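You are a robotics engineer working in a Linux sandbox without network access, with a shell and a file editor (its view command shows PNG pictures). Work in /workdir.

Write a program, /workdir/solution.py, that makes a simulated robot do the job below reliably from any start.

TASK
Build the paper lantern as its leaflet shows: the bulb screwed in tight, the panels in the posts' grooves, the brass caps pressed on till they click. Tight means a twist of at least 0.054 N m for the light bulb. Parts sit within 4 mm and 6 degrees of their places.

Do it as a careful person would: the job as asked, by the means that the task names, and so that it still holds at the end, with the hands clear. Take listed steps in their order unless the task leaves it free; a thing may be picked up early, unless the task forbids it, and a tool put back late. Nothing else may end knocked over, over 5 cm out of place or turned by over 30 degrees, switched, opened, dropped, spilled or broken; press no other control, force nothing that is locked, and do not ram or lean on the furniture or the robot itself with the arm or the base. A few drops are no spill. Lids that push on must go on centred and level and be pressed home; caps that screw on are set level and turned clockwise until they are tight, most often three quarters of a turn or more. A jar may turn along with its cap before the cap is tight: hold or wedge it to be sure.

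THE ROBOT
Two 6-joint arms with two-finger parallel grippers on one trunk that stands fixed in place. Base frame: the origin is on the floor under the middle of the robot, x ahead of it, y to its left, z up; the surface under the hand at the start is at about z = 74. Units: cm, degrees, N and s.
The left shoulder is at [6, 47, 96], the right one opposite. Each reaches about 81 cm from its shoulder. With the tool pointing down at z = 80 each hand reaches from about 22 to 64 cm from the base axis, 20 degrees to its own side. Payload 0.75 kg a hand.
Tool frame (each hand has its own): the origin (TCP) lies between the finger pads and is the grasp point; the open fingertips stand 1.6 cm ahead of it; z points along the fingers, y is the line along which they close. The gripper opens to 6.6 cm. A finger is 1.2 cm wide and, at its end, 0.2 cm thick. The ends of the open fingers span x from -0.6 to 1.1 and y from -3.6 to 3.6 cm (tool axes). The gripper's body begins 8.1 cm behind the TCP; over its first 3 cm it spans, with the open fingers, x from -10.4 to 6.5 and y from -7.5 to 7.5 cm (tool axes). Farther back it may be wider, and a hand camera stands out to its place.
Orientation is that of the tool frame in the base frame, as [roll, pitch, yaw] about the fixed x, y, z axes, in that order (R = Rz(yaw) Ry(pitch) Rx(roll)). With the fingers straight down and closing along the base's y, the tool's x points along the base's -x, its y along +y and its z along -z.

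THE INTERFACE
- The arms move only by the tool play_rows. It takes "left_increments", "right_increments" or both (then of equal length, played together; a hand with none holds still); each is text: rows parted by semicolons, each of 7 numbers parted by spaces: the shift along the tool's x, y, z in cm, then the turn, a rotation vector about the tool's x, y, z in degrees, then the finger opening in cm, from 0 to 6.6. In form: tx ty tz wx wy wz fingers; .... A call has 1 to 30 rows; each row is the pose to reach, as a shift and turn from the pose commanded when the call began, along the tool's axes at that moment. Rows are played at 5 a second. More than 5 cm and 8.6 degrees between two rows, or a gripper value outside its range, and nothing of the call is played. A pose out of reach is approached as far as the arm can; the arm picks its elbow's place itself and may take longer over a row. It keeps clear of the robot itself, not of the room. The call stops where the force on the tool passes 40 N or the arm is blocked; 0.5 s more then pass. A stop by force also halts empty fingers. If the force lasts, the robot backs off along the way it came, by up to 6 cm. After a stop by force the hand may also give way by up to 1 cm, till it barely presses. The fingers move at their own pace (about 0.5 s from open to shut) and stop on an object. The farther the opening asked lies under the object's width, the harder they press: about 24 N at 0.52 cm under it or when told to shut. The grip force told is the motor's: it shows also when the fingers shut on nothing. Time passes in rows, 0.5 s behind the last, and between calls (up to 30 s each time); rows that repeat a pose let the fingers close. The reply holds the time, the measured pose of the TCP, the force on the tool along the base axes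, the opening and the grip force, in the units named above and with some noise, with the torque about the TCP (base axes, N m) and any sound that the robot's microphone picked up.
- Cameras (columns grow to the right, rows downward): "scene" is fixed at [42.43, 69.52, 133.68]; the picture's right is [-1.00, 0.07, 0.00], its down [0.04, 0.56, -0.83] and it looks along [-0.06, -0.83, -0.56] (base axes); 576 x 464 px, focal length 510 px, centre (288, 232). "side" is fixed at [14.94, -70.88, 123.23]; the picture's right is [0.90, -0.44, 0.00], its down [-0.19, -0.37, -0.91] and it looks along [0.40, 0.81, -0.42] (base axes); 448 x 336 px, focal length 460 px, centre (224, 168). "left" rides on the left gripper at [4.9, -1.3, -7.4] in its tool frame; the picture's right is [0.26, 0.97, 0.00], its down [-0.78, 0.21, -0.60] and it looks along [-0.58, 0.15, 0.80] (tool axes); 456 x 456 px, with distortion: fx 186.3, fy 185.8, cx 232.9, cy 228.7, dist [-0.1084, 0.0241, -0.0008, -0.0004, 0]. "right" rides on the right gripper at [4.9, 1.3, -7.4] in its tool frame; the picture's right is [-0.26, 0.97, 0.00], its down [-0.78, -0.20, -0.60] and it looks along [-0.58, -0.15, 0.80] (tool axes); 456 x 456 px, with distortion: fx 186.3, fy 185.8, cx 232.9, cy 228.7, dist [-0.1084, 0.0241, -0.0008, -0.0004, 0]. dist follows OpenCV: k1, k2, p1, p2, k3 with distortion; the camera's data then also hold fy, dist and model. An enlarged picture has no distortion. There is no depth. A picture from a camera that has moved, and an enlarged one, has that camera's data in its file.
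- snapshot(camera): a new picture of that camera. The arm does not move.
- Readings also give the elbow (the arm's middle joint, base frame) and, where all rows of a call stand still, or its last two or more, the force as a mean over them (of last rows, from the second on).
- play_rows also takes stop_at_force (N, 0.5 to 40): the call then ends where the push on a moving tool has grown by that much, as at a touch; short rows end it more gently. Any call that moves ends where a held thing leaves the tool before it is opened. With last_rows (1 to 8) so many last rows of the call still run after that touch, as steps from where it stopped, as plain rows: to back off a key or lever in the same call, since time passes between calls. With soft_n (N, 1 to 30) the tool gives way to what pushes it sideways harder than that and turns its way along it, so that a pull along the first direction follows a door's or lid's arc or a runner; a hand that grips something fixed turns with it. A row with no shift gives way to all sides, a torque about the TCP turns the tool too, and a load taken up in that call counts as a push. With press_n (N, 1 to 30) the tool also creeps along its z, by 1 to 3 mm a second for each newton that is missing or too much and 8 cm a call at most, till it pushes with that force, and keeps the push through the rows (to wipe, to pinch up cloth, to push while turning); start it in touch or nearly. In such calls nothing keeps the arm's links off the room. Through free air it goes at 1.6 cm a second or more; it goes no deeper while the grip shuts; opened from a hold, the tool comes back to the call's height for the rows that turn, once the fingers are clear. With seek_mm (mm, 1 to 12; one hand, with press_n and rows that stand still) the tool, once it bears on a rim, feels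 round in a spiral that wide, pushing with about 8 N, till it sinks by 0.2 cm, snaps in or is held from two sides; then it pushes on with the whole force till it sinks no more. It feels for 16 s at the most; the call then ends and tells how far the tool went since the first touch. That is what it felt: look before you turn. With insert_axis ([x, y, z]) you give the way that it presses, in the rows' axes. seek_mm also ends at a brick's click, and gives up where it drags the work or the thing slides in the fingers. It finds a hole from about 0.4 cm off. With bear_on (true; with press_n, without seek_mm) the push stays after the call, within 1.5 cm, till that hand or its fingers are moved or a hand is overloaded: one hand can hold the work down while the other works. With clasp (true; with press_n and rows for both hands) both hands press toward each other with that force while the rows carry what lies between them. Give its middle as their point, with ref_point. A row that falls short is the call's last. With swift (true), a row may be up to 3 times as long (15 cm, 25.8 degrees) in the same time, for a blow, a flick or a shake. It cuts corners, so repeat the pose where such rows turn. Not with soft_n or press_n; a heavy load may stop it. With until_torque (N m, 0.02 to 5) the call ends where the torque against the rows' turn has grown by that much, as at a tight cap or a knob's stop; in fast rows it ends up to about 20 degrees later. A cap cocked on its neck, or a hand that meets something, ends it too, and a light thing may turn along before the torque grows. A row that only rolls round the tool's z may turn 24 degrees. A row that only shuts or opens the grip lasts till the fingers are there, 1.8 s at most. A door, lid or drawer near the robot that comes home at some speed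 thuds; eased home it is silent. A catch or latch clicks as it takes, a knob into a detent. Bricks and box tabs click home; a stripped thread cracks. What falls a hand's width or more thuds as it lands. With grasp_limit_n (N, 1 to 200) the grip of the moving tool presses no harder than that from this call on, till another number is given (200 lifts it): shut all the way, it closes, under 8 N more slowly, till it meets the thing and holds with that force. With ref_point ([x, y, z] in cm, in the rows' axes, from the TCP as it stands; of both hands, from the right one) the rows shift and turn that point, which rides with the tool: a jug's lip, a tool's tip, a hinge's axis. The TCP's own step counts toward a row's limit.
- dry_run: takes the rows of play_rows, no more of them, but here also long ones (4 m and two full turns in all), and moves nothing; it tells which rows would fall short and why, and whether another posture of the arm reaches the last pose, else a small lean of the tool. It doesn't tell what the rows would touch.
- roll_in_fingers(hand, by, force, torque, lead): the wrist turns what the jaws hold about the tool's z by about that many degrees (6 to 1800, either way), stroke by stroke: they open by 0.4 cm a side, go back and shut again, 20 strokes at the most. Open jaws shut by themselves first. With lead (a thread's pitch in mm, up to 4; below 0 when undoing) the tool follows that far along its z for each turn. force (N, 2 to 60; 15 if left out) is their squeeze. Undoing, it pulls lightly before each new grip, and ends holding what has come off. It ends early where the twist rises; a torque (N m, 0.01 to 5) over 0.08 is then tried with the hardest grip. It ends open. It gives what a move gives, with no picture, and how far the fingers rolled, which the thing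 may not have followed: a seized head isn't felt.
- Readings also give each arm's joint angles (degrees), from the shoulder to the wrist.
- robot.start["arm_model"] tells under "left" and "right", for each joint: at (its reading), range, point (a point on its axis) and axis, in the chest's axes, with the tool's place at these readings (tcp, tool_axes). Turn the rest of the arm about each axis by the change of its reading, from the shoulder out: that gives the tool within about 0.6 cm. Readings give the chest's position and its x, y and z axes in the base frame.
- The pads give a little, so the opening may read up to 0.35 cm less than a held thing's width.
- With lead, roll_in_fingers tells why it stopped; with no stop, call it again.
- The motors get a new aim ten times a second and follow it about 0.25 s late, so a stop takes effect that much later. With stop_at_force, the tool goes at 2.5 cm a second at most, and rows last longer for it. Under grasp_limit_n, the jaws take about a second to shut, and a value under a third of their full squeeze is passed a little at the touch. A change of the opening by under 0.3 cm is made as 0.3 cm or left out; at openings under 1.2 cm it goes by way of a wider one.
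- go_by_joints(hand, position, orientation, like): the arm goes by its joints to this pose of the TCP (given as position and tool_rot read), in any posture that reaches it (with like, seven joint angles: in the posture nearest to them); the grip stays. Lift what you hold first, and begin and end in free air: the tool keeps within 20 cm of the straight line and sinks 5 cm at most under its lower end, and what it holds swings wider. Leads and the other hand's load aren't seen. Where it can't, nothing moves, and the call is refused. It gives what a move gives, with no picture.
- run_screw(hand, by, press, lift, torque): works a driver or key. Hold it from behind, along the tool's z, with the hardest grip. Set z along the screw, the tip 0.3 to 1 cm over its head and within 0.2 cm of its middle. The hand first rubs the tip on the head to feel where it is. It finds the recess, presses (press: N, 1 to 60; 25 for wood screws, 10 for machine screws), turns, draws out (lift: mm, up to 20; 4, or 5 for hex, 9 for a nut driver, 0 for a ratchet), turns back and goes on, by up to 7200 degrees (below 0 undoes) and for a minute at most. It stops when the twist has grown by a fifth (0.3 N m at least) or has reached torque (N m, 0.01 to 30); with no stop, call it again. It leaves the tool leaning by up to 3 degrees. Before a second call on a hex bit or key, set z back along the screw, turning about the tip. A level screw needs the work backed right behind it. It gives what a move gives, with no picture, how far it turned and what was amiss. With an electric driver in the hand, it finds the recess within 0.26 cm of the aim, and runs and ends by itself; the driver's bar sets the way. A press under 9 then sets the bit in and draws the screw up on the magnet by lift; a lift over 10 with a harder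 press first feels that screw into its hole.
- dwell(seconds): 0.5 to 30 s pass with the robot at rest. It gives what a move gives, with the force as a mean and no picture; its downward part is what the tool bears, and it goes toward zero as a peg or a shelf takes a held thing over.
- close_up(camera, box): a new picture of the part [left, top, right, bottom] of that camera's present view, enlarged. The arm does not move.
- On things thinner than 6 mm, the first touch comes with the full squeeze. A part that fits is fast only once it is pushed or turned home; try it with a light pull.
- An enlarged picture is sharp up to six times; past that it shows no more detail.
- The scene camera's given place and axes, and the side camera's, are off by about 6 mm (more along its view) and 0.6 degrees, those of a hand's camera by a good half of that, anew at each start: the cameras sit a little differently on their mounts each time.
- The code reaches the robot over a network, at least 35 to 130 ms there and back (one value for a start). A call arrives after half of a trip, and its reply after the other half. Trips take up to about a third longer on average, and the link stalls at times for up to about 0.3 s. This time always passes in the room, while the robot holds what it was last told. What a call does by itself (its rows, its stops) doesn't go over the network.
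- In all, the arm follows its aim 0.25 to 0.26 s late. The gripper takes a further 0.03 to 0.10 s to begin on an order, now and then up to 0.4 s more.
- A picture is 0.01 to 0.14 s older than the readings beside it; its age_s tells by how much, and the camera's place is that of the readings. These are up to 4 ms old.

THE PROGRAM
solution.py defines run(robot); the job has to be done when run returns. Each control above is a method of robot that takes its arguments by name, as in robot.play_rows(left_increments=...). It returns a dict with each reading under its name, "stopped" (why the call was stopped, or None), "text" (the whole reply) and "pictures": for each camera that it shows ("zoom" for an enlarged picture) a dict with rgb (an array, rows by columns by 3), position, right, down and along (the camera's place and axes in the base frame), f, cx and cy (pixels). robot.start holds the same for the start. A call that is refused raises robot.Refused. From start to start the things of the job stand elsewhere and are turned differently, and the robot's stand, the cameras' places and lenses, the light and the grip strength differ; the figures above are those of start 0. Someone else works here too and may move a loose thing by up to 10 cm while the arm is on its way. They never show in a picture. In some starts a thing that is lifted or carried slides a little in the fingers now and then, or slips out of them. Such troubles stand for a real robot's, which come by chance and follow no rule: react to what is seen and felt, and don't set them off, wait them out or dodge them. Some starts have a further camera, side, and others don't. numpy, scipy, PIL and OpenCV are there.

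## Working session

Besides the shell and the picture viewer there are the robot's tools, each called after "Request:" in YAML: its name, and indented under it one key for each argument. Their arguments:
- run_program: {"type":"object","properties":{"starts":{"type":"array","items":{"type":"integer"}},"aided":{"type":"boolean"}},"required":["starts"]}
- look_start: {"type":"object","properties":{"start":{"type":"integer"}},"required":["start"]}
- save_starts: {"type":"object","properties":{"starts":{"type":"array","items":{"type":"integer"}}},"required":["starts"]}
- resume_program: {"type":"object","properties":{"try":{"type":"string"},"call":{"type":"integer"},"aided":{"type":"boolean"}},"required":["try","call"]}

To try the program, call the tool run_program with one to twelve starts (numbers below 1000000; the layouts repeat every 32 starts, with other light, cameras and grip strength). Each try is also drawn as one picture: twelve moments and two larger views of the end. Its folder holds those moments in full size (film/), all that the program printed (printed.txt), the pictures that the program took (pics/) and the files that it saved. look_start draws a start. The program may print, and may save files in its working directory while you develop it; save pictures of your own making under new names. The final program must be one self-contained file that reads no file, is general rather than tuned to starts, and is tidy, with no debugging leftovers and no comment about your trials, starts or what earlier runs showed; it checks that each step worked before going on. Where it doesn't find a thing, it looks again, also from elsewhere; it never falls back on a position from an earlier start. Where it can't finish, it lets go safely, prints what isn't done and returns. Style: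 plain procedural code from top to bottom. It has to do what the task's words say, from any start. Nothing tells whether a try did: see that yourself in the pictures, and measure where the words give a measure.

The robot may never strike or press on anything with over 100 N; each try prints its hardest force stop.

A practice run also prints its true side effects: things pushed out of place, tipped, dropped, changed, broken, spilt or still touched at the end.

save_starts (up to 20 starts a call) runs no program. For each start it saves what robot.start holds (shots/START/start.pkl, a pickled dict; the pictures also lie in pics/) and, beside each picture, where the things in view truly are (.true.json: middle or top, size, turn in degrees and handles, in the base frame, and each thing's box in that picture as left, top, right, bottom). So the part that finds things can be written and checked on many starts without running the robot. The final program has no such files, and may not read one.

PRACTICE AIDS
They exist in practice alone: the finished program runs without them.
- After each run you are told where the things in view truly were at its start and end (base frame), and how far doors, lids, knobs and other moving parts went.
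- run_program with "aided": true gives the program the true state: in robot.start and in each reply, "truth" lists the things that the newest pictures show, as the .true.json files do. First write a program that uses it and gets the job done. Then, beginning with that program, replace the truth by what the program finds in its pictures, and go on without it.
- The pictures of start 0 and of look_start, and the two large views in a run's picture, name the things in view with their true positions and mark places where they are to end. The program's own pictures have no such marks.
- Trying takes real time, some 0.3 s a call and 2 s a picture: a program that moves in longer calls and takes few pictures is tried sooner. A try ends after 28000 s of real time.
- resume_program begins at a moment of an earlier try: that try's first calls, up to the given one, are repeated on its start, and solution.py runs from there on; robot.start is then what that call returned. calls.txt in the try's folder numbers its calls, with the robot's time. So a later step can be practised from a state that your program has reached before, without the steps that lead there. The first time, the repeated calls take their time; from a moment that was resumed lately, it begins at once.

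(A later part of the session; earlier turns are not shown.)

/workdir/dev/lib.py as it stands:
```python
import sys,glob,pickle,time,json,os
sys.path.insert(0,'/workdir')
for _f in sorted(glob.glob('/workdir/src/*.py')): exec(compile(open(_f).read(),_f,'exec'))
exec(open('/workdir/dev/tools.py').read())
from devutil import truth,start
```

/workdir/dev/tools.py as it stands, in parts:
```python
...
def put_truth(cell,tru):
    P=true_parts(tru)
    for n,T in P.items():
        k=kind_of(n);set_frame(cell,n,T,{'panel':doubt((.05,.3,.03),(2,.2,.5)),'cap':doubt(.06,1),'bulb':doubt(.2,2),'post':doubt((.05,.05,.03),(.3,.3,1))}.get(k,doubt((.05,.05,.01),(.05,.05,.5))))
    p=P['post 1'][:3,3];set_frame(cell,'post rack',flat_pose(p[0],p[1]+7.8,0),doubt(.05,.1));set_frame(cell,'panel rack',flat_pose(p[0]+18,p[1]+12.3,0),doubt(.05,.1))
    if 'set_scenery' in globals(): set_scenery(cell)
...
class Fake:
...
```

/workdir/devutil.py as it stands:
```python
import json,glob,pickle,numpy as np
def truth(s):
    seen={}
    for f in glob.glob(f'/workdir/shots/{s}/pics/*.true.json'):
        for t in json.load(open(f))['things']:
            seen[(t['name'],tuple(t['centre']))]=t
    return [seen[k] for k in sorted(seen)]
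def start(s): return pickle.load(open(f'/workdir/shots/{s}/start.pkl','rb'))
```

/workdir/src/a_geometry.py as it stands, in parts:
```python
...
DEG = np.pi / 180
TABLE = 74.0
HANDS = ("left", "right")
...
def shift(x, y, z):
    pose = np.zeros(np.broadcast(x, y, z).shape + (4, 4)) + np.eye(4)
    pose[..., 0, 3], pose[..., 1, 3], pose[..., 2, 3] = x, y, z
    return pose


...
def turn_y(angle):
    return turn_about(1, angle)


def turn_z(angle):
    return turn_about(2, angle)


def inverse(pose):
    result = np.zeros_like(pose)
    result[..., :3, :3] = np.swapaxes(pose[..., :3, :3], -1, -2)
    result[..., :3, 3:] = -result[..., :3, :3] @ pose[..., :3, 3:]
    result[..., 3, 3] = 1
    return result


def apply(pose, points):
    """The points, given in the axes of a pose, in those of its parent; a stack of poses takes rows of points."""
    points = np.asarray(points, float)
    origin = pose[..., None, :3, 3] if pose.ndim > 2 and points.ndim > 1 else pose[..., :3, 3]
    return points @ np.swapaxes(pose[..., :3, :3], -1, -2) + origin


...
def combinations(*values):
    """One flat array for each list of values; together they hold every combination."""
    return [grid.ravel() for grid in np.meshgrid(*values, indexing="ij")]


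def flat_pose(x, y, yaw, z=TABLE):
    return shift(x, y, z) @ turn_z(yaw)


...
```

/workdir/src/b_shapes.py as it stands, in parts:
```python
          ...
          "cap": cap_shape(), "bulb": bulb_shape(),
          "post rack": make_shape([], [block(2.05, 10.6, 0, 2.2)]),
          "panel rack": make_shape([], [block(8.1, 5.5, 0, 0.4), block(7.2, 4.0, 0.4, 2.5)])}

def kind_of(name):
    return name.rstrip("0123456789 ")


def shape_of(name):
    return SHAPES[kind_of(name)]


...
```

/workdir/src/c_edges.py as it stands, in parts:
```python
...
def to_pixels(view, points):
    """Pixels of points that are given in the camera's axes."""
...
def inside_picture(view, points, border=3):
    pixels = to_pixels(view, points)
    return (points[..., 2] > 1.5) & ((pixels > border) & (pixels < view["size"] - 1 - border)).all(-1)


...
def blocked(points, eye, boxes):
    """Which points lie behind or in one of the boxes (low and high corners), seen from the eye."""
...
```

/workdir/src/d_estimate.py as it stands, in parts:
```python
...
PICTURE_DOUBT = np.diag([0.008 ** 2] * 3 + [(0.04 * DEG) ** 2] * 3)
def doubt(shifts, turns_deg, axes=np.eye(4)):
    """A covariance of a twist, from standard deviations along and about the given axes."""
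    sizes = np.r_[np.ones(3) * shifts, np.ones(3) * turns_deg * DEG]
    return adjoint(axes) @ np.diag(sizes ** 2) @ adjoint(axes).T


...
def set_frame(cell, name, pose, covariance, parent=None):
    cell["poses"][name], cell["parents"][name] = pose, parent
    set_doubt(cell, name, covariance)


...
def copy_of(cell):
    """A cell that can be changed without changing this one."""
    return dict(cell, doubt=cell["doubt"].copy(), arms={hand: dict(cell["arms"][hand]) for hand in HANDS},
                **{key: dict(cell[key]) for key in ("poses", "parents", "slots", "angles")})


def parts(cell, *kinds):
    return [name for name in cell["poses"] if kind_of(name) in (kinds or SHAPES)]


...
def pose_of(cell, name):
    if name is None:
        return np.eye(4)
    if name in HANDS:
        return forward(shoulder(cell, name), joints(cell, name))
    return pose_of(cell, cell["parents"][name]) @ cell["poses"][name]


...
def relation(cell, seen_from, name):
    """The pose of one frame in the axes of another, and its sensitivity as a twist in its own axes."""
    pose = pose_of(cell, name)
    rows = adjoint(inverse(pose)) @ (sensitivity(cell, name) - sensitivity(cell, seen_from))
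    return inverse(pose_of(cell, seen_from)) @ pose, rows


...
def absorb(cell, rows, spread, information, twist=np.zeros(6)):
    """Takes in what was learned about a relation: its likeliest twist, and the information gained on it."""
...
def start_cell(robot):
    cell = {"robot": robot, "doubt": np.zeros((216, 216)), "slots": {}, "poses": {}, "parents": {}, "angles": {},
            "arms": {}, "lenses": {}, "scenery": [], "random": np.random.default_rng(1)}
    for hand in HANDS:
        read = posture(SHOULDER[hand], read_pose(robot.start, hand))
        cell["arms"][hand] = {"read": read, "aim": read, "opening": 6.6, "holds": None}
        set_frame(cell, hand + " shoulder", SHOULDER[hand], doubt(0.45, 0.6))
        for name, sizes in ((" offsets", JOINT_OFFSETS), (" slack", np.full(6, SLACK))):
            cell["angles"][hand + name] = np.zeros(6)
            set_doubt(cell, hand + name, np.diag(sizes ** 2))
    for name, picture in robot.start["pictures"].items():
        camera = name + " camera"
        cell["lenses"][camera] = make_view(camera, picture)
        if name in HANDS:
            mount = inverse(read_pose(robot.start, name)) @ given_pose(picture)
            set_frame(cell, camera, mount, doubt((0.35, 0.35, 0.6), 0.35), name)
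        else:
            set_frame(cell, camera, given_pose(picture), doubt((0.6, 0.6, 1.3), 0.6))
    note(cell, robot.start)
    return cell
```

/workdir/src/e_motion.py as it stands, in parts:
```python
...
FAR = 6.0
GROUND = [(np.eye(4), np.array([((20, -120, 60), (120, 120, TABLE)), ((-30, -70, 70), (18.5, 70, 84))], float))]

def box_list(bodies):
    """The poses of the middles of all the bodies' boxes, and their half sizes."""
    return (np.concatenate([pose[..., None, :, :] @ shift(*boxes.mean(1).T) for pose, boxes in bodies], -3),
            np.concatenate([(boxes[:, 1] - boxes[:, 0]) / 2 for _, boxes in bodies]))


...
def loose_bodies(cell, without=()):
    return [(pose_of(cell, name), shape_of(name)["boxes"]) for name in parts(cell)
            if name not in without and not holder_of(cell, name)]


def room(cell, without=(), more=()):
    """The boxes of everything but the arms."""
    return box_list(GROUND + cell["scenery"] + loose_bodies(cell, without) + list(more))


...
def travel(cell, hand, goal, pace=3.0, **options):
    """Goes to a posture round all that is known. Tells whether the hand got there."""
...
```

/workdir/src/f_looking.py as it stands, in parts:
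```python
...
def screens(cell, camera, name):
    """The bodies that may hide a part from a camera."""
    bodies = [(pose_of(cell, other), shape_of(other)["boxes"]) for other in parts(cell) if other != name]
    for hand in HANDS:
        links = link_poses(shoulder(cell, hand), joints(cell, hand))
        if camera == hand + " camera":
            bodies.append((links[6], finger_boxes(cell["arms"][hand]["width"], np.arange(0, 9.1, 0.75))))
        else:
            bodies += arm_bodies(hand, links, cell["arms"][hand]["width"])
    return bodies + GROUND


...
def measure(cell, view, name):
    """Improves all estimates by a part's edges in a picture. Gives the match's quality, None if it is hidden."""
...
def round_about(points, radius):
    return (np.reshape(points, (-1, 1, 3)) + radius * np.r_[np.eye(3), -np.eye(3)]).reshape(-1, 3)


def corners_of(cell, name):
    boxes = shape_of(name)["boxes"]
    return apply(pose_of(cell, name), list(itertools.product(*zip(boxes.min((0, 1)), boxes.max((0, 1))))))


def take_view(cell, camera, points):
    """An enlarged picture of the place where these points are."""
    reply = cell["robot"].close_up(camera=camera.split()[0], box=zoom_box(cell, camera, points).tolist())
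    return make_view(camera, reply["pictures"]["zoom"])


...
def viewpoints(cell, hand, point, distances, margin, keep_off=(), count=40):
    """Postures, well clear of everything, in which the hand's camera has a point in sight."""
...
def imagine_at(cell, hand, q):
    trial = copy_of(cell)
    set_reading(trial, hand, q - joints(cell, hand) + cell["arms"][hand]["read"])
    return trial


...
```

View /tmp/m.png

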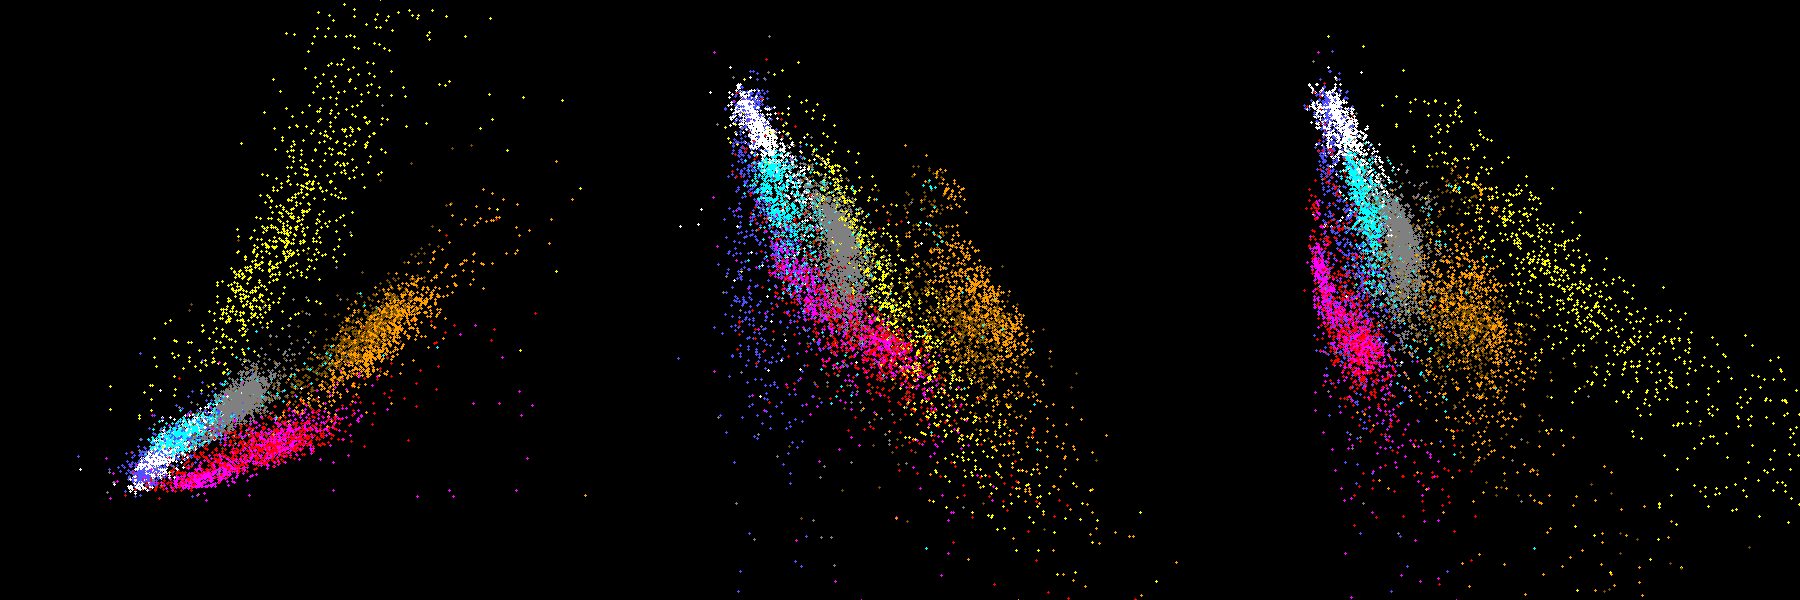

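```bash
cd /workdir; cat > src/g_finding.py <<'EOF'


# ---------------------------------------------------------------- finding the parts: by colour, then by edges

DARK, ORANGE, BRASS, PALE, WHITE, BARE = range(6)
BENCH = shift(*combinations(np.arange(23, 72, 0.5), np.arange(-62, 48, 0.5), [TABLE]))[:, :3, 3]
SLOTS = {"post rack": [shift(0, y, 0) for y in (-7.8, -2.6, 2.6, 7.8)],
         "panel rack": [flat_pose(x, 0, np.pi / 2, 0.4) for x in (-6, -2, 2, 6)]}
LYING = {"cap": shift(-1.35, 0, 0.85) @ turn_y(90 * DEG), "bulb": shift(-3.6, 0, 0.8) @ turn_y(79 * DEG)}


def grid_points(xs, ys, zs):
    return np.stack(combinations(xs, ys, zs), 1).astype(float)


def rim_points(x, y, z):
    points = grid_points(np.linspace(-x, x, 5), np.linspace(-y, y, 5), [z])
    return points[(np.abs(points[:, 0]) == x) | (np.abs(points[:, 1]) == y)]


def all_round(count, period=2 * np.pi):
    return np.arange(count) * period / count


def colour_pattern(kind):
    """How a part may rest on the table, and probes (points, colour, weight) that tell it by its colours.

    The first probe's first point shows its colour however the part is turned.
    """
    if kind == "base":
        return turn_z(all_round(9, np.pi / 2)), [
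            (grid_points([0, -0.8, 0.8], [0, -0.8, 0.8], [4]), PALE, 0.4), (rim_points(6.4, 6.4, 1.6), DARK, 0.7),
            (rim_points(8.8, 8.8, 1.2), DARK, -0.4)]
    if kind == "frame":
        return turn_z(all_round(18, np.pi)), [
            (grid_points([0, -2.5, 2.5], [0], [4]), DARK, 0.3), (rim_points(5.9, 5.9, 0.6), DARK, 0.8),
            (rim_points(7.8, 7.8, 0.5), DARK, -0.4), (grid_points([-2, 2], [-2.4, 0, 2.4], [0]), DARK, -0.25)]
    if kind == "post rack":
        return turn_z(np.arange(-12, 13, 3) * DEG), [
            (grid_points([0], [2.6, -2.6, 7.8, -7.8], [9, 3.5, 6, 12, 15]), ORANGE, 1.1),
            (grid_points([-2.4, 0, 2.4], [-10.4, -5.2, 0, 5.2, 10.4], [6, 14]), ORANGE, -0.5)]
    if kind == "panel rack":
        slots = [2, -2, 6, -6]
        return turn_z(np.arange(-12, 13, 3) * DEG), [
            (grid_points(slots, [0, -2.3, 2.3], [13.5]), ORANGE, 0.6),
            (grid_points(slots, [-4.6, 4.6], [4, 8, 12]), ORANGE, 0.7),
            (grid_points([-8, 0, 8], [-6.3, 6.3], [6, 15]), ORANGE, -0.4)]
    if kind == "bulb":
        return turn_z(all_round(24)) @ LYING[kind], [
            (np.r_[grid_points([0], [0], [3.6, 2.3, 6.6]), grid_points([0], [-1.1, 1.1], [3.6, 5.6])], WHITE, 1.0),
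            (np.r_[grid_points([0], [-2.7, 2.7], [2, 5.5]), grid_points([0], [0], [-1, 8.8])], WHITE, -0.6),
            (grid_points([0], [-1.3, 1.3], [0.4]), WHITE, -0.2)]
    return np.r_[turn_z(all_round(24)) @ LYING[kind], [np.eye(4)]], [
        (np.r_[grid_points([0], [0], [1.35, 0.4, 2.3]), grid_points([0], [-0.55, 0.55], [0.25, 1, 1.85])], BRASS, 1.1),
        (np.r_[grid_points([0], [-1.5, 1.5], [0.3, 1.3, 2.3]), grid_points([0], [0], [-0.9, 3.5])], BRASS, -0.6)]


def colour_layers(rgb):
    """Redness, yellowness and brightness, which shade changes little."""
    logs = np.log(cv2.GaussianBlur(rgb, (0, 0), 0.7).astype(np.float32) + 10)
    return np.array([logs[..., 0] - logs[..., 1], logs[..., 1] - logs[..., 2], logs.mean(2)])


def colour_maps(view):
    """For each colour of the kit, how much each pixel has it. They are judged against the wood of the table."""
    layers = colour_layers(view["rgb"])
    wood = (np.abs(layers[0] - 0.15) < 0.09) & (np.abs(layers[1] - 0.25) < 0.11) & (layers[2] > 4)
    table = np.median(layers[:, wood], axis=1) if wood.mean() > 0.03 else np.array([0.15, 0.25, 4.8])
    red, yellow, bright = layers - table[:, None, None]

    def over(value, softness):
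        return np.clip(0.5 + value / softness, 0, 1)

    pale = over(-0.045 - red, 0.05) * over(-0.04 - yellow, 0.07)
    return np.array([
        over(1.1 * red - yellow - 0.1, 0.06) * over(red + 0.125, 0.04) * over(0.07 - yellow, 0.1) * over(0.3 - bright, 0.4),
        over(red - 0.11, 0.07) * over(1.5 * red + 0.08 - yellow, 0.1) * over(yellow, 0.1),
        over(yellow - 1.5 * red - 0.15, 0.12) * over(yellow - 0.14, 0.1),
        pale * over(bright + 0.45, 0.3), pale * over(bright - 0.12, 0.25),
        over(0.07 - np.abs(red), 0.03) * over(0.11 - np.abs(yellow), 0.04)])


def colour_at(cell, view, colour, points):
    """How much of a colour the picture shows at points of the room; nothing where they lie outside it."""
    if "colours" not in view:
        view["colours"] = colour_maps(view)
    seen = apply(inverse(pose_of(cell, view["camera"])), points)
    pixels = np.clip(to_pixels(view, seen) + 0.5, 0, view["size"] - 1).astype(int)
    return view["colours"][colour, pixels[..., 1], pixels[..., 0]] * inside_picture(view, seen, 0)


def colour_guesses(cell, view, kind, places):
    """Poses of a part at the places on the table, with how well each suits the picture's colours; best first."""
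    rests, probes = colour_pattern(kind)
    places = places[colour_at(cell, view, probes[0][1], places + apply(rests[0], probes[0][0][0])) > 0.3]
    scores = np.array([sum(weight * colour_at(cell, view, colour, places[:, None] + apply(rest, points)).mean(1)
                           for points, colour, weight in probes) for rest in rests])
    rest, place = np.unravel_index(np.argsort(-scores.ravel())[:4000], scores.shape)
    return shift(*places[place].T) @ rests[rest], scores[rest, place], places[place]


def enter_part(cell, camera, name, pose):
    """Enters a part where a camera shows it, a rack with what stands in it. Gives the names to be measured."""
    middle = corners_of_shape(shape_of(name), pose).mean(0)
    axes = inverse(pose) @ shift(*middle)
    set_frame(cell, name, pose, doubt((8, 8, 0.02), (0.1, 0.1, 40), axes) + doubt(0.03, 2) * (kind_of(name) in LYING))
    rows = relation(cell, camera, name)[1]
    near = doubt((0.45, 0.45, 50), (200, 200, 2.5 if name in SLOTS else 8), axes)
    absorb(cell, rows, rows @ cell["doubt"] @ rows.T + PICTURE_DOUBT, np.linalg.inv(near))
    if name not in SLOTS:
        return [name]
    names = [f"{name.split()[0]} {k + 1}" for k in range(4)]
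    for member, place in zip(names, SLOTS[name]):
        set_frame(cell, member, place, standing_doubt(member), name)
    return names


def standing_doubt(name):
    """How a part may stand in its slot of a rack."""
    return doubt((0.15, 0.08, 0.03), (2, 0.15, 0.7)) if kind_of(name) == "panel" else doubt((0.08, 0.08, 0.03), (0.5, 0.5, 2))


def examine(cell, camera, name, guess):
    """Takes a close picture of a guess, and enters the part if its edges are there."""
    corners = corners_of_shape(shape_of(name), guess)
    if name in SLOTS:
        corners = np.r_[corners, corners + 15 * Z]
    view = take_view(cell, camera, round_about(corners, 1.8))
    places = grid_points(*[np.arange(-2, 2.1, 0.2) + value for value in corners.mean(0)[:2]], [TABLE])
    poses, scores, _ = colour_guesses(cell, view, kind_of(name), places)
    poses, best, best_quality = poses[scores > max(0.3, scores.max(initial=0) - 0.35)], None, 0.5
    for _ in range(1 if name in SLOTS else 7):
        if len(poses) == 0:
            break
        trial = copy_of(cell)
        qualities = [measure(trial, view, member) or 0 for member in enter_part(trial, camera, name, poses[0])]
        quality = np.median(qualities)
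        if quality > best_quality:
            best, best_quality = trial, quality
        poses = poses[np.trace(poses[:, :3, :3] @ poses[0, :3, :3].T, axis1=1, axis2=2) < 1 + 2 * np.cos(25 * DEG)]
    if best:
        cell.update(best)
    return best is not None


def free_places(cell, places, radius, without=()):
    """Which places on the table have no known thing within a radius."""
    poses, halves = box_list(GROUND[1:] + cell["scenery"] + loose_bodies(cell, without))
    local = ((places[:, None, None] + 1.2 * Z - poses[:, None, :3, 3]) @ poses[:, :3, :3])[:, :, 0]
    return np.linalg.norm(np.maximum(np.abs(local) - halves, 0), axis=2).min(1) > radius


def search_view(cell, camera, missing, places):
    """Looks for the missing parts in one camera's picture of these places. Gives those that are still missing."""
    view = take_view(cell, camera, places)
    missing = list(missing)
    for kind in dict.fromkeys(kind_of(name) for name in missing):
        poses, scores, spots = colour_guesses(cell, view, kind, places[free_places(cell, places, 0.5, missing)])
        left, misses = scores > 0.42, 0
        while left.any() and misses < 2 and kind in map(kind_of, missing):
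            best, name = np.argmax(left), next(name for name in missing if kind_of(name) == kind)
            if examine(cell, camera, name, poses[best]):
                missing.remove(name)
                set_scenery(cell)
            else:
                misses += 1
            left &= np.linalg.norm(spots - spots[best], axis=1) > (1.9 if kind == "cap" else 5)
    return missing


def in_sight(cell, camera, points):
    """Which points a camera sees, and not from too far."""
    pose = pose_of(cell, camera)
    seen = apply(inverse(pose), points)
    lens = cell["lenses"][camera]
    sighted = inside_picture(lens, seen, 20) & (np.linalg.norm(seen, axis=1) < lens["focal"][0] / 3.6)
    for body, boxes in screens(cell, camera, None):
        sighted &= ~blocked(apply(inverse(body), points), apply(inverse(body), pose[:3, 3]), boxes)
    return sighted


def find_parts(cell, missing, hands=HANDS, near=None, rounds=10):
    """Searches the table, or its part near a point, for parts. Gives those that were not found."""
    places = BENCH if near is None else BENCH[np.linalg.norm(BENCH - near, axis=1) < 16]
    samples = places[::37][free_places(cell, places[::37], 1, missing)] + Z
    unseen = np.ones(len(samples))
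    cameras = [camera for camera in cell["lenses"] if camera.split()[0] not in HANDS]
    cameras = cameras if near is None else [hands[0] + " camera"] + cameras
    for turn in range(len(cameras) + rounds):
        if not missing:
            break
        if turn < len(cameras):
            camera = cameras[turn]
        else:
            target = samples[cell["random"].choice(len(samples), p=unseen / unseen.sum())]
            options = [(hand, q) for hand in hands for q in viewpoints(cell, hand, target, (28, 48), 4, count=20)]
            if not options:
                continue
            hand, q = max(options, key=lambda option: unseen @ in_sight(
                imagine_at(cell, *option), option[0] + " camera", samples))
            if not travel(cell, hand, q, hold=1):
                continue
            camera = hand + " camera"
        sighted = in_sight(cell, camera, samples)
        if sighted.any():
            unseen[sighted] *= 0.15 if turn >= len(cameras) else 0.5
            missing = search_view(cell, camera, missing, places[cKDTree(samples[sighted]).query(places)[0] < 6])
    return missing


def set_scenery(cell):
    """Keeps the arms off what is no part of the job: the leaflets behind the kit and the other kits beside it."""
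    if not all(rack in cell["poses"] for rack in SLOTS):
        cell["scenery"], cell["ceiling"] = [], [(np.eye(4), np.array([((22, -90, 70), (90, 90, 93)),
                                                                       ((66, -90, 70), (90, 90, 108))], float))]
        return
    rack = pose_of(cell, "post rack")
    leaning = np.array([((0, -50, 0), (12, 70, 34))], float)
    cell["scenery"] = [(rack @ shift(33.7, 0, 0) @ turn_y(28 * DEG), leaning),
                       (rack @ shift(28, -120, 0) @ turn_y(28 * DEG), leaning),
                       (rack, np.array([((-9, -110, 0), (23, -43.5, 9.5)), ((-3.5, -110, 0), (21.5, -42.3, 2)),
                                        ((-2.8, -37.6, 0), (2.8, -32, 3.2)), ((2.5, 15.2, 0), (26, 38, 5.5)),
                                        ((-9, 32, 0), (34, 90, 12))], float))]
    cell["ceiling"] = []
EOF
python - <<'EOF'
s=open('/workdir/src/f_looking.py').read()
s=s.replace('''def corners_of(cell, name):
    boxes = shape_of(name)["boxes"]
    return apply(pose_of(cell, name), list(itertools.product(*zip(boxes.min((0, 1)), boxes.max((0, 1))))))
''','''def corners_of_shape(shape, pose):
    return apply(pose, list(itertools.product(*zip(shape["boxes"].min((0, 1)), shape["boxes"].max((0, 1))))))


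def corners_of(cell, name):
    return corners_of_shape(shape_of(name), pose_of(cell, name))
''').replace("return bodies + GROUND","return bodies + GROUND + cell[\"scenery\"][:2]")
open('/workdir/src/f_looking.py','w').write(s)
s=open('/workdir/src/e_motion.py').read()
s=s.replace('''GROUND = [(np.eye(4), np.array([((20, -120, 60), (120, 120, TABLE)), ((-30, -70, 70), (18.5, 70, 84))], float))]''','''GROUND = [(np.eye(4), np.array([((20, -120, 60), (120, 120, TABLE - 0.01))])),
          (np.eye(4), np.array([((-30, -70, 70), (18.5, 70, 84))]))]''').replace('GROUND + cell["scenery"] + loose_bodies(cell, without) + list(more)','GROUND + cell["scenery"] + cell["ceiling"] + loose_bodies(cell, without) + list(more)')
open('/workdir/src/e_motion.py','w').write(s)
s=open('/workdir/src/d_estimate.py').read()
s=s.replace('"scenery": [], ','"scenery": [], "ceiling": [], ')
open('/workdir/src/d_estimate.py','w').write(s)
EOF
cat > dev/t_detect.py <<'EOF'
exec(open('/workdir/dev/lib.py').read())
t0=time.time()
for s in range(16):
    st=start(s);ref=start_cell(Fake(st));put_truth(ref,truth(s));line=''
    for cam in ('scene','side'):
        cell=start_cell(Fake(st));v=cell['lenses'][cam+' camera'];line+=' | '
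        for kind in('base','post rack','panel rack','frame','bulb','cap'):
            poses,scores,spots=colour_guesses(cell,v,kind,BENCH[free_places(cell,BENCH,.5)]);left=scores>.3;o=[]
            C=np.array([corners_of(ref,n).mean(0)[:2] for n in parts(ref,kind)])
            while left.any() and len(o)<(6 if kind=='cap' else 2):
                b=np.argmax(left);d=np.linalg.norm(C-spots[b,:2],axis=1).min();o.append('%s%d'%('+' if d<3 else '-',scores[b]*10));left&=np.linalg.norm(spots-spots[b],axis=1)>(1.9 if kind=='cap' else 5)
            line+='%-*s'%(13 if kind=='cap' else 7,''.join(o))
            if kind!='cap':
                for n in parts(ref,kind):
                    if o and o[0][0]=='+': set_frame(cell,n,pose_of(ref,n),doubt(1,1));set_scenery(cell)
    print('%2d'%s,line)
print(time.time()-t0)
EOF
OMP_NUM_THREADS=1 python dev/t_detect.py
```

```text
 0  | +10-6  +9-9   -7-6   +11-6  +10-9  -11+10-10+10-9+9 | +10-6  +8-8   -5-5   +9-7   -10+9  +11+10+10+10-10-9
 1  | +10-7  +9-8   -5-5   +10-6  +10-9  -11+11+10+10-10-9 | +8-6   -8+8   -7-5   +8-6   +9-9   +11-10-10+10+10-9
 2  | +9-6   -9-9   +7-6   +10-6  +10-10 +11+11-10+10+10-10 | +10-6  +9-9   -5-4   +10-6  -10-10 +11+10-10-9-9-9
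 3  | +10-7  +11-8  +8-6   +10-6  +10-9  +11+11+11+9-4 | +9-7   +9-8   -6-6   +10-7  +10-9  -11+11+10+10+10-10
 4  | +9-7   -9-8   +7-7   +8-6   -8-8   -11+10+10-10+10-9 | -9-8   +9-9   -4-3   -8-6   -10-9  +10-10-10-10-10-9
 5  | +10-6  -8-7   -5-5   +10-6  +10-8  +11+11+10-10+10-9 | -7-6   -9-8   -9-8   +6-5   -10-9  +11-10+10-10+9-9
 6  | +9-5   +8-8   -5+4   +10-5  +10-9  +11+11+10-7+5-5 | +9-6   +9-8   -6-6   +8-6   +10-8  +10+10+10-10-10-10
 7  | +9-6   +10-8  +6-4   +10-7  +10-6  +10+10+10+9+5 | -6-6   +9-8   -8-7   +10-6  +10-9  -11+9+9-8-8-8
 8  | +10-7  +9-8   -6-5   +11-6  +10-9  -11+11+10-10-9+8 | +9-6   -8-8   -5-5   +9-5   +10-10 +10+10+10-10-9-9
 9  | +9-6   +9-9   +9-5   +8-6   +10-8  +11+9+9+9     | +9-7   +9-8   -6-5   +9-6   +10-9  +11+10-10-9-9-8
10  | +9-6   +9-8   -4+4   +10-5  -10-9  +11+11+10+7+6-6 | +9-7   +8-7   -5-5   +8-6   +10-9  -10-10-9+9-9-9
11  | +10-6  +8-7   -6+6   +10-6  +10-10 +11+11+11+11-10-10 | +10-7  +8-7   -5-5   +10-5  -10-9  -10-10+10-10+10+10
12  | +9-6   +9-9   +7-5   +9-6   +9-8   +11+10+10+10+7+4 | +9-7   +8-8   -4-4   +9-6   -9-9   +10+10-10+10-10-10
13  | -7-6   +10-8  -4-4   +7-6   -10-10 -11+10+10-10+10-9 | +10-7  +8-8   -6-6   +10-5  +10-9  +11+10-10-10-10-10
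14  | +10-7  -9-9   -5-5   +10-6  +10-9  +10+10+10-9+9-9 | +8-7   +8-7   -7-6   +9-6   -10-9  +11+10-10-10+9-9
15  | +10-7  +9-8   -6-6   +10-6  +10-9  +11+11+11-10+10-10 | +9-6   +9-8   -5-5   +9-6   -9-9   -11+10+10-10-10-9
28.416521310806274
```

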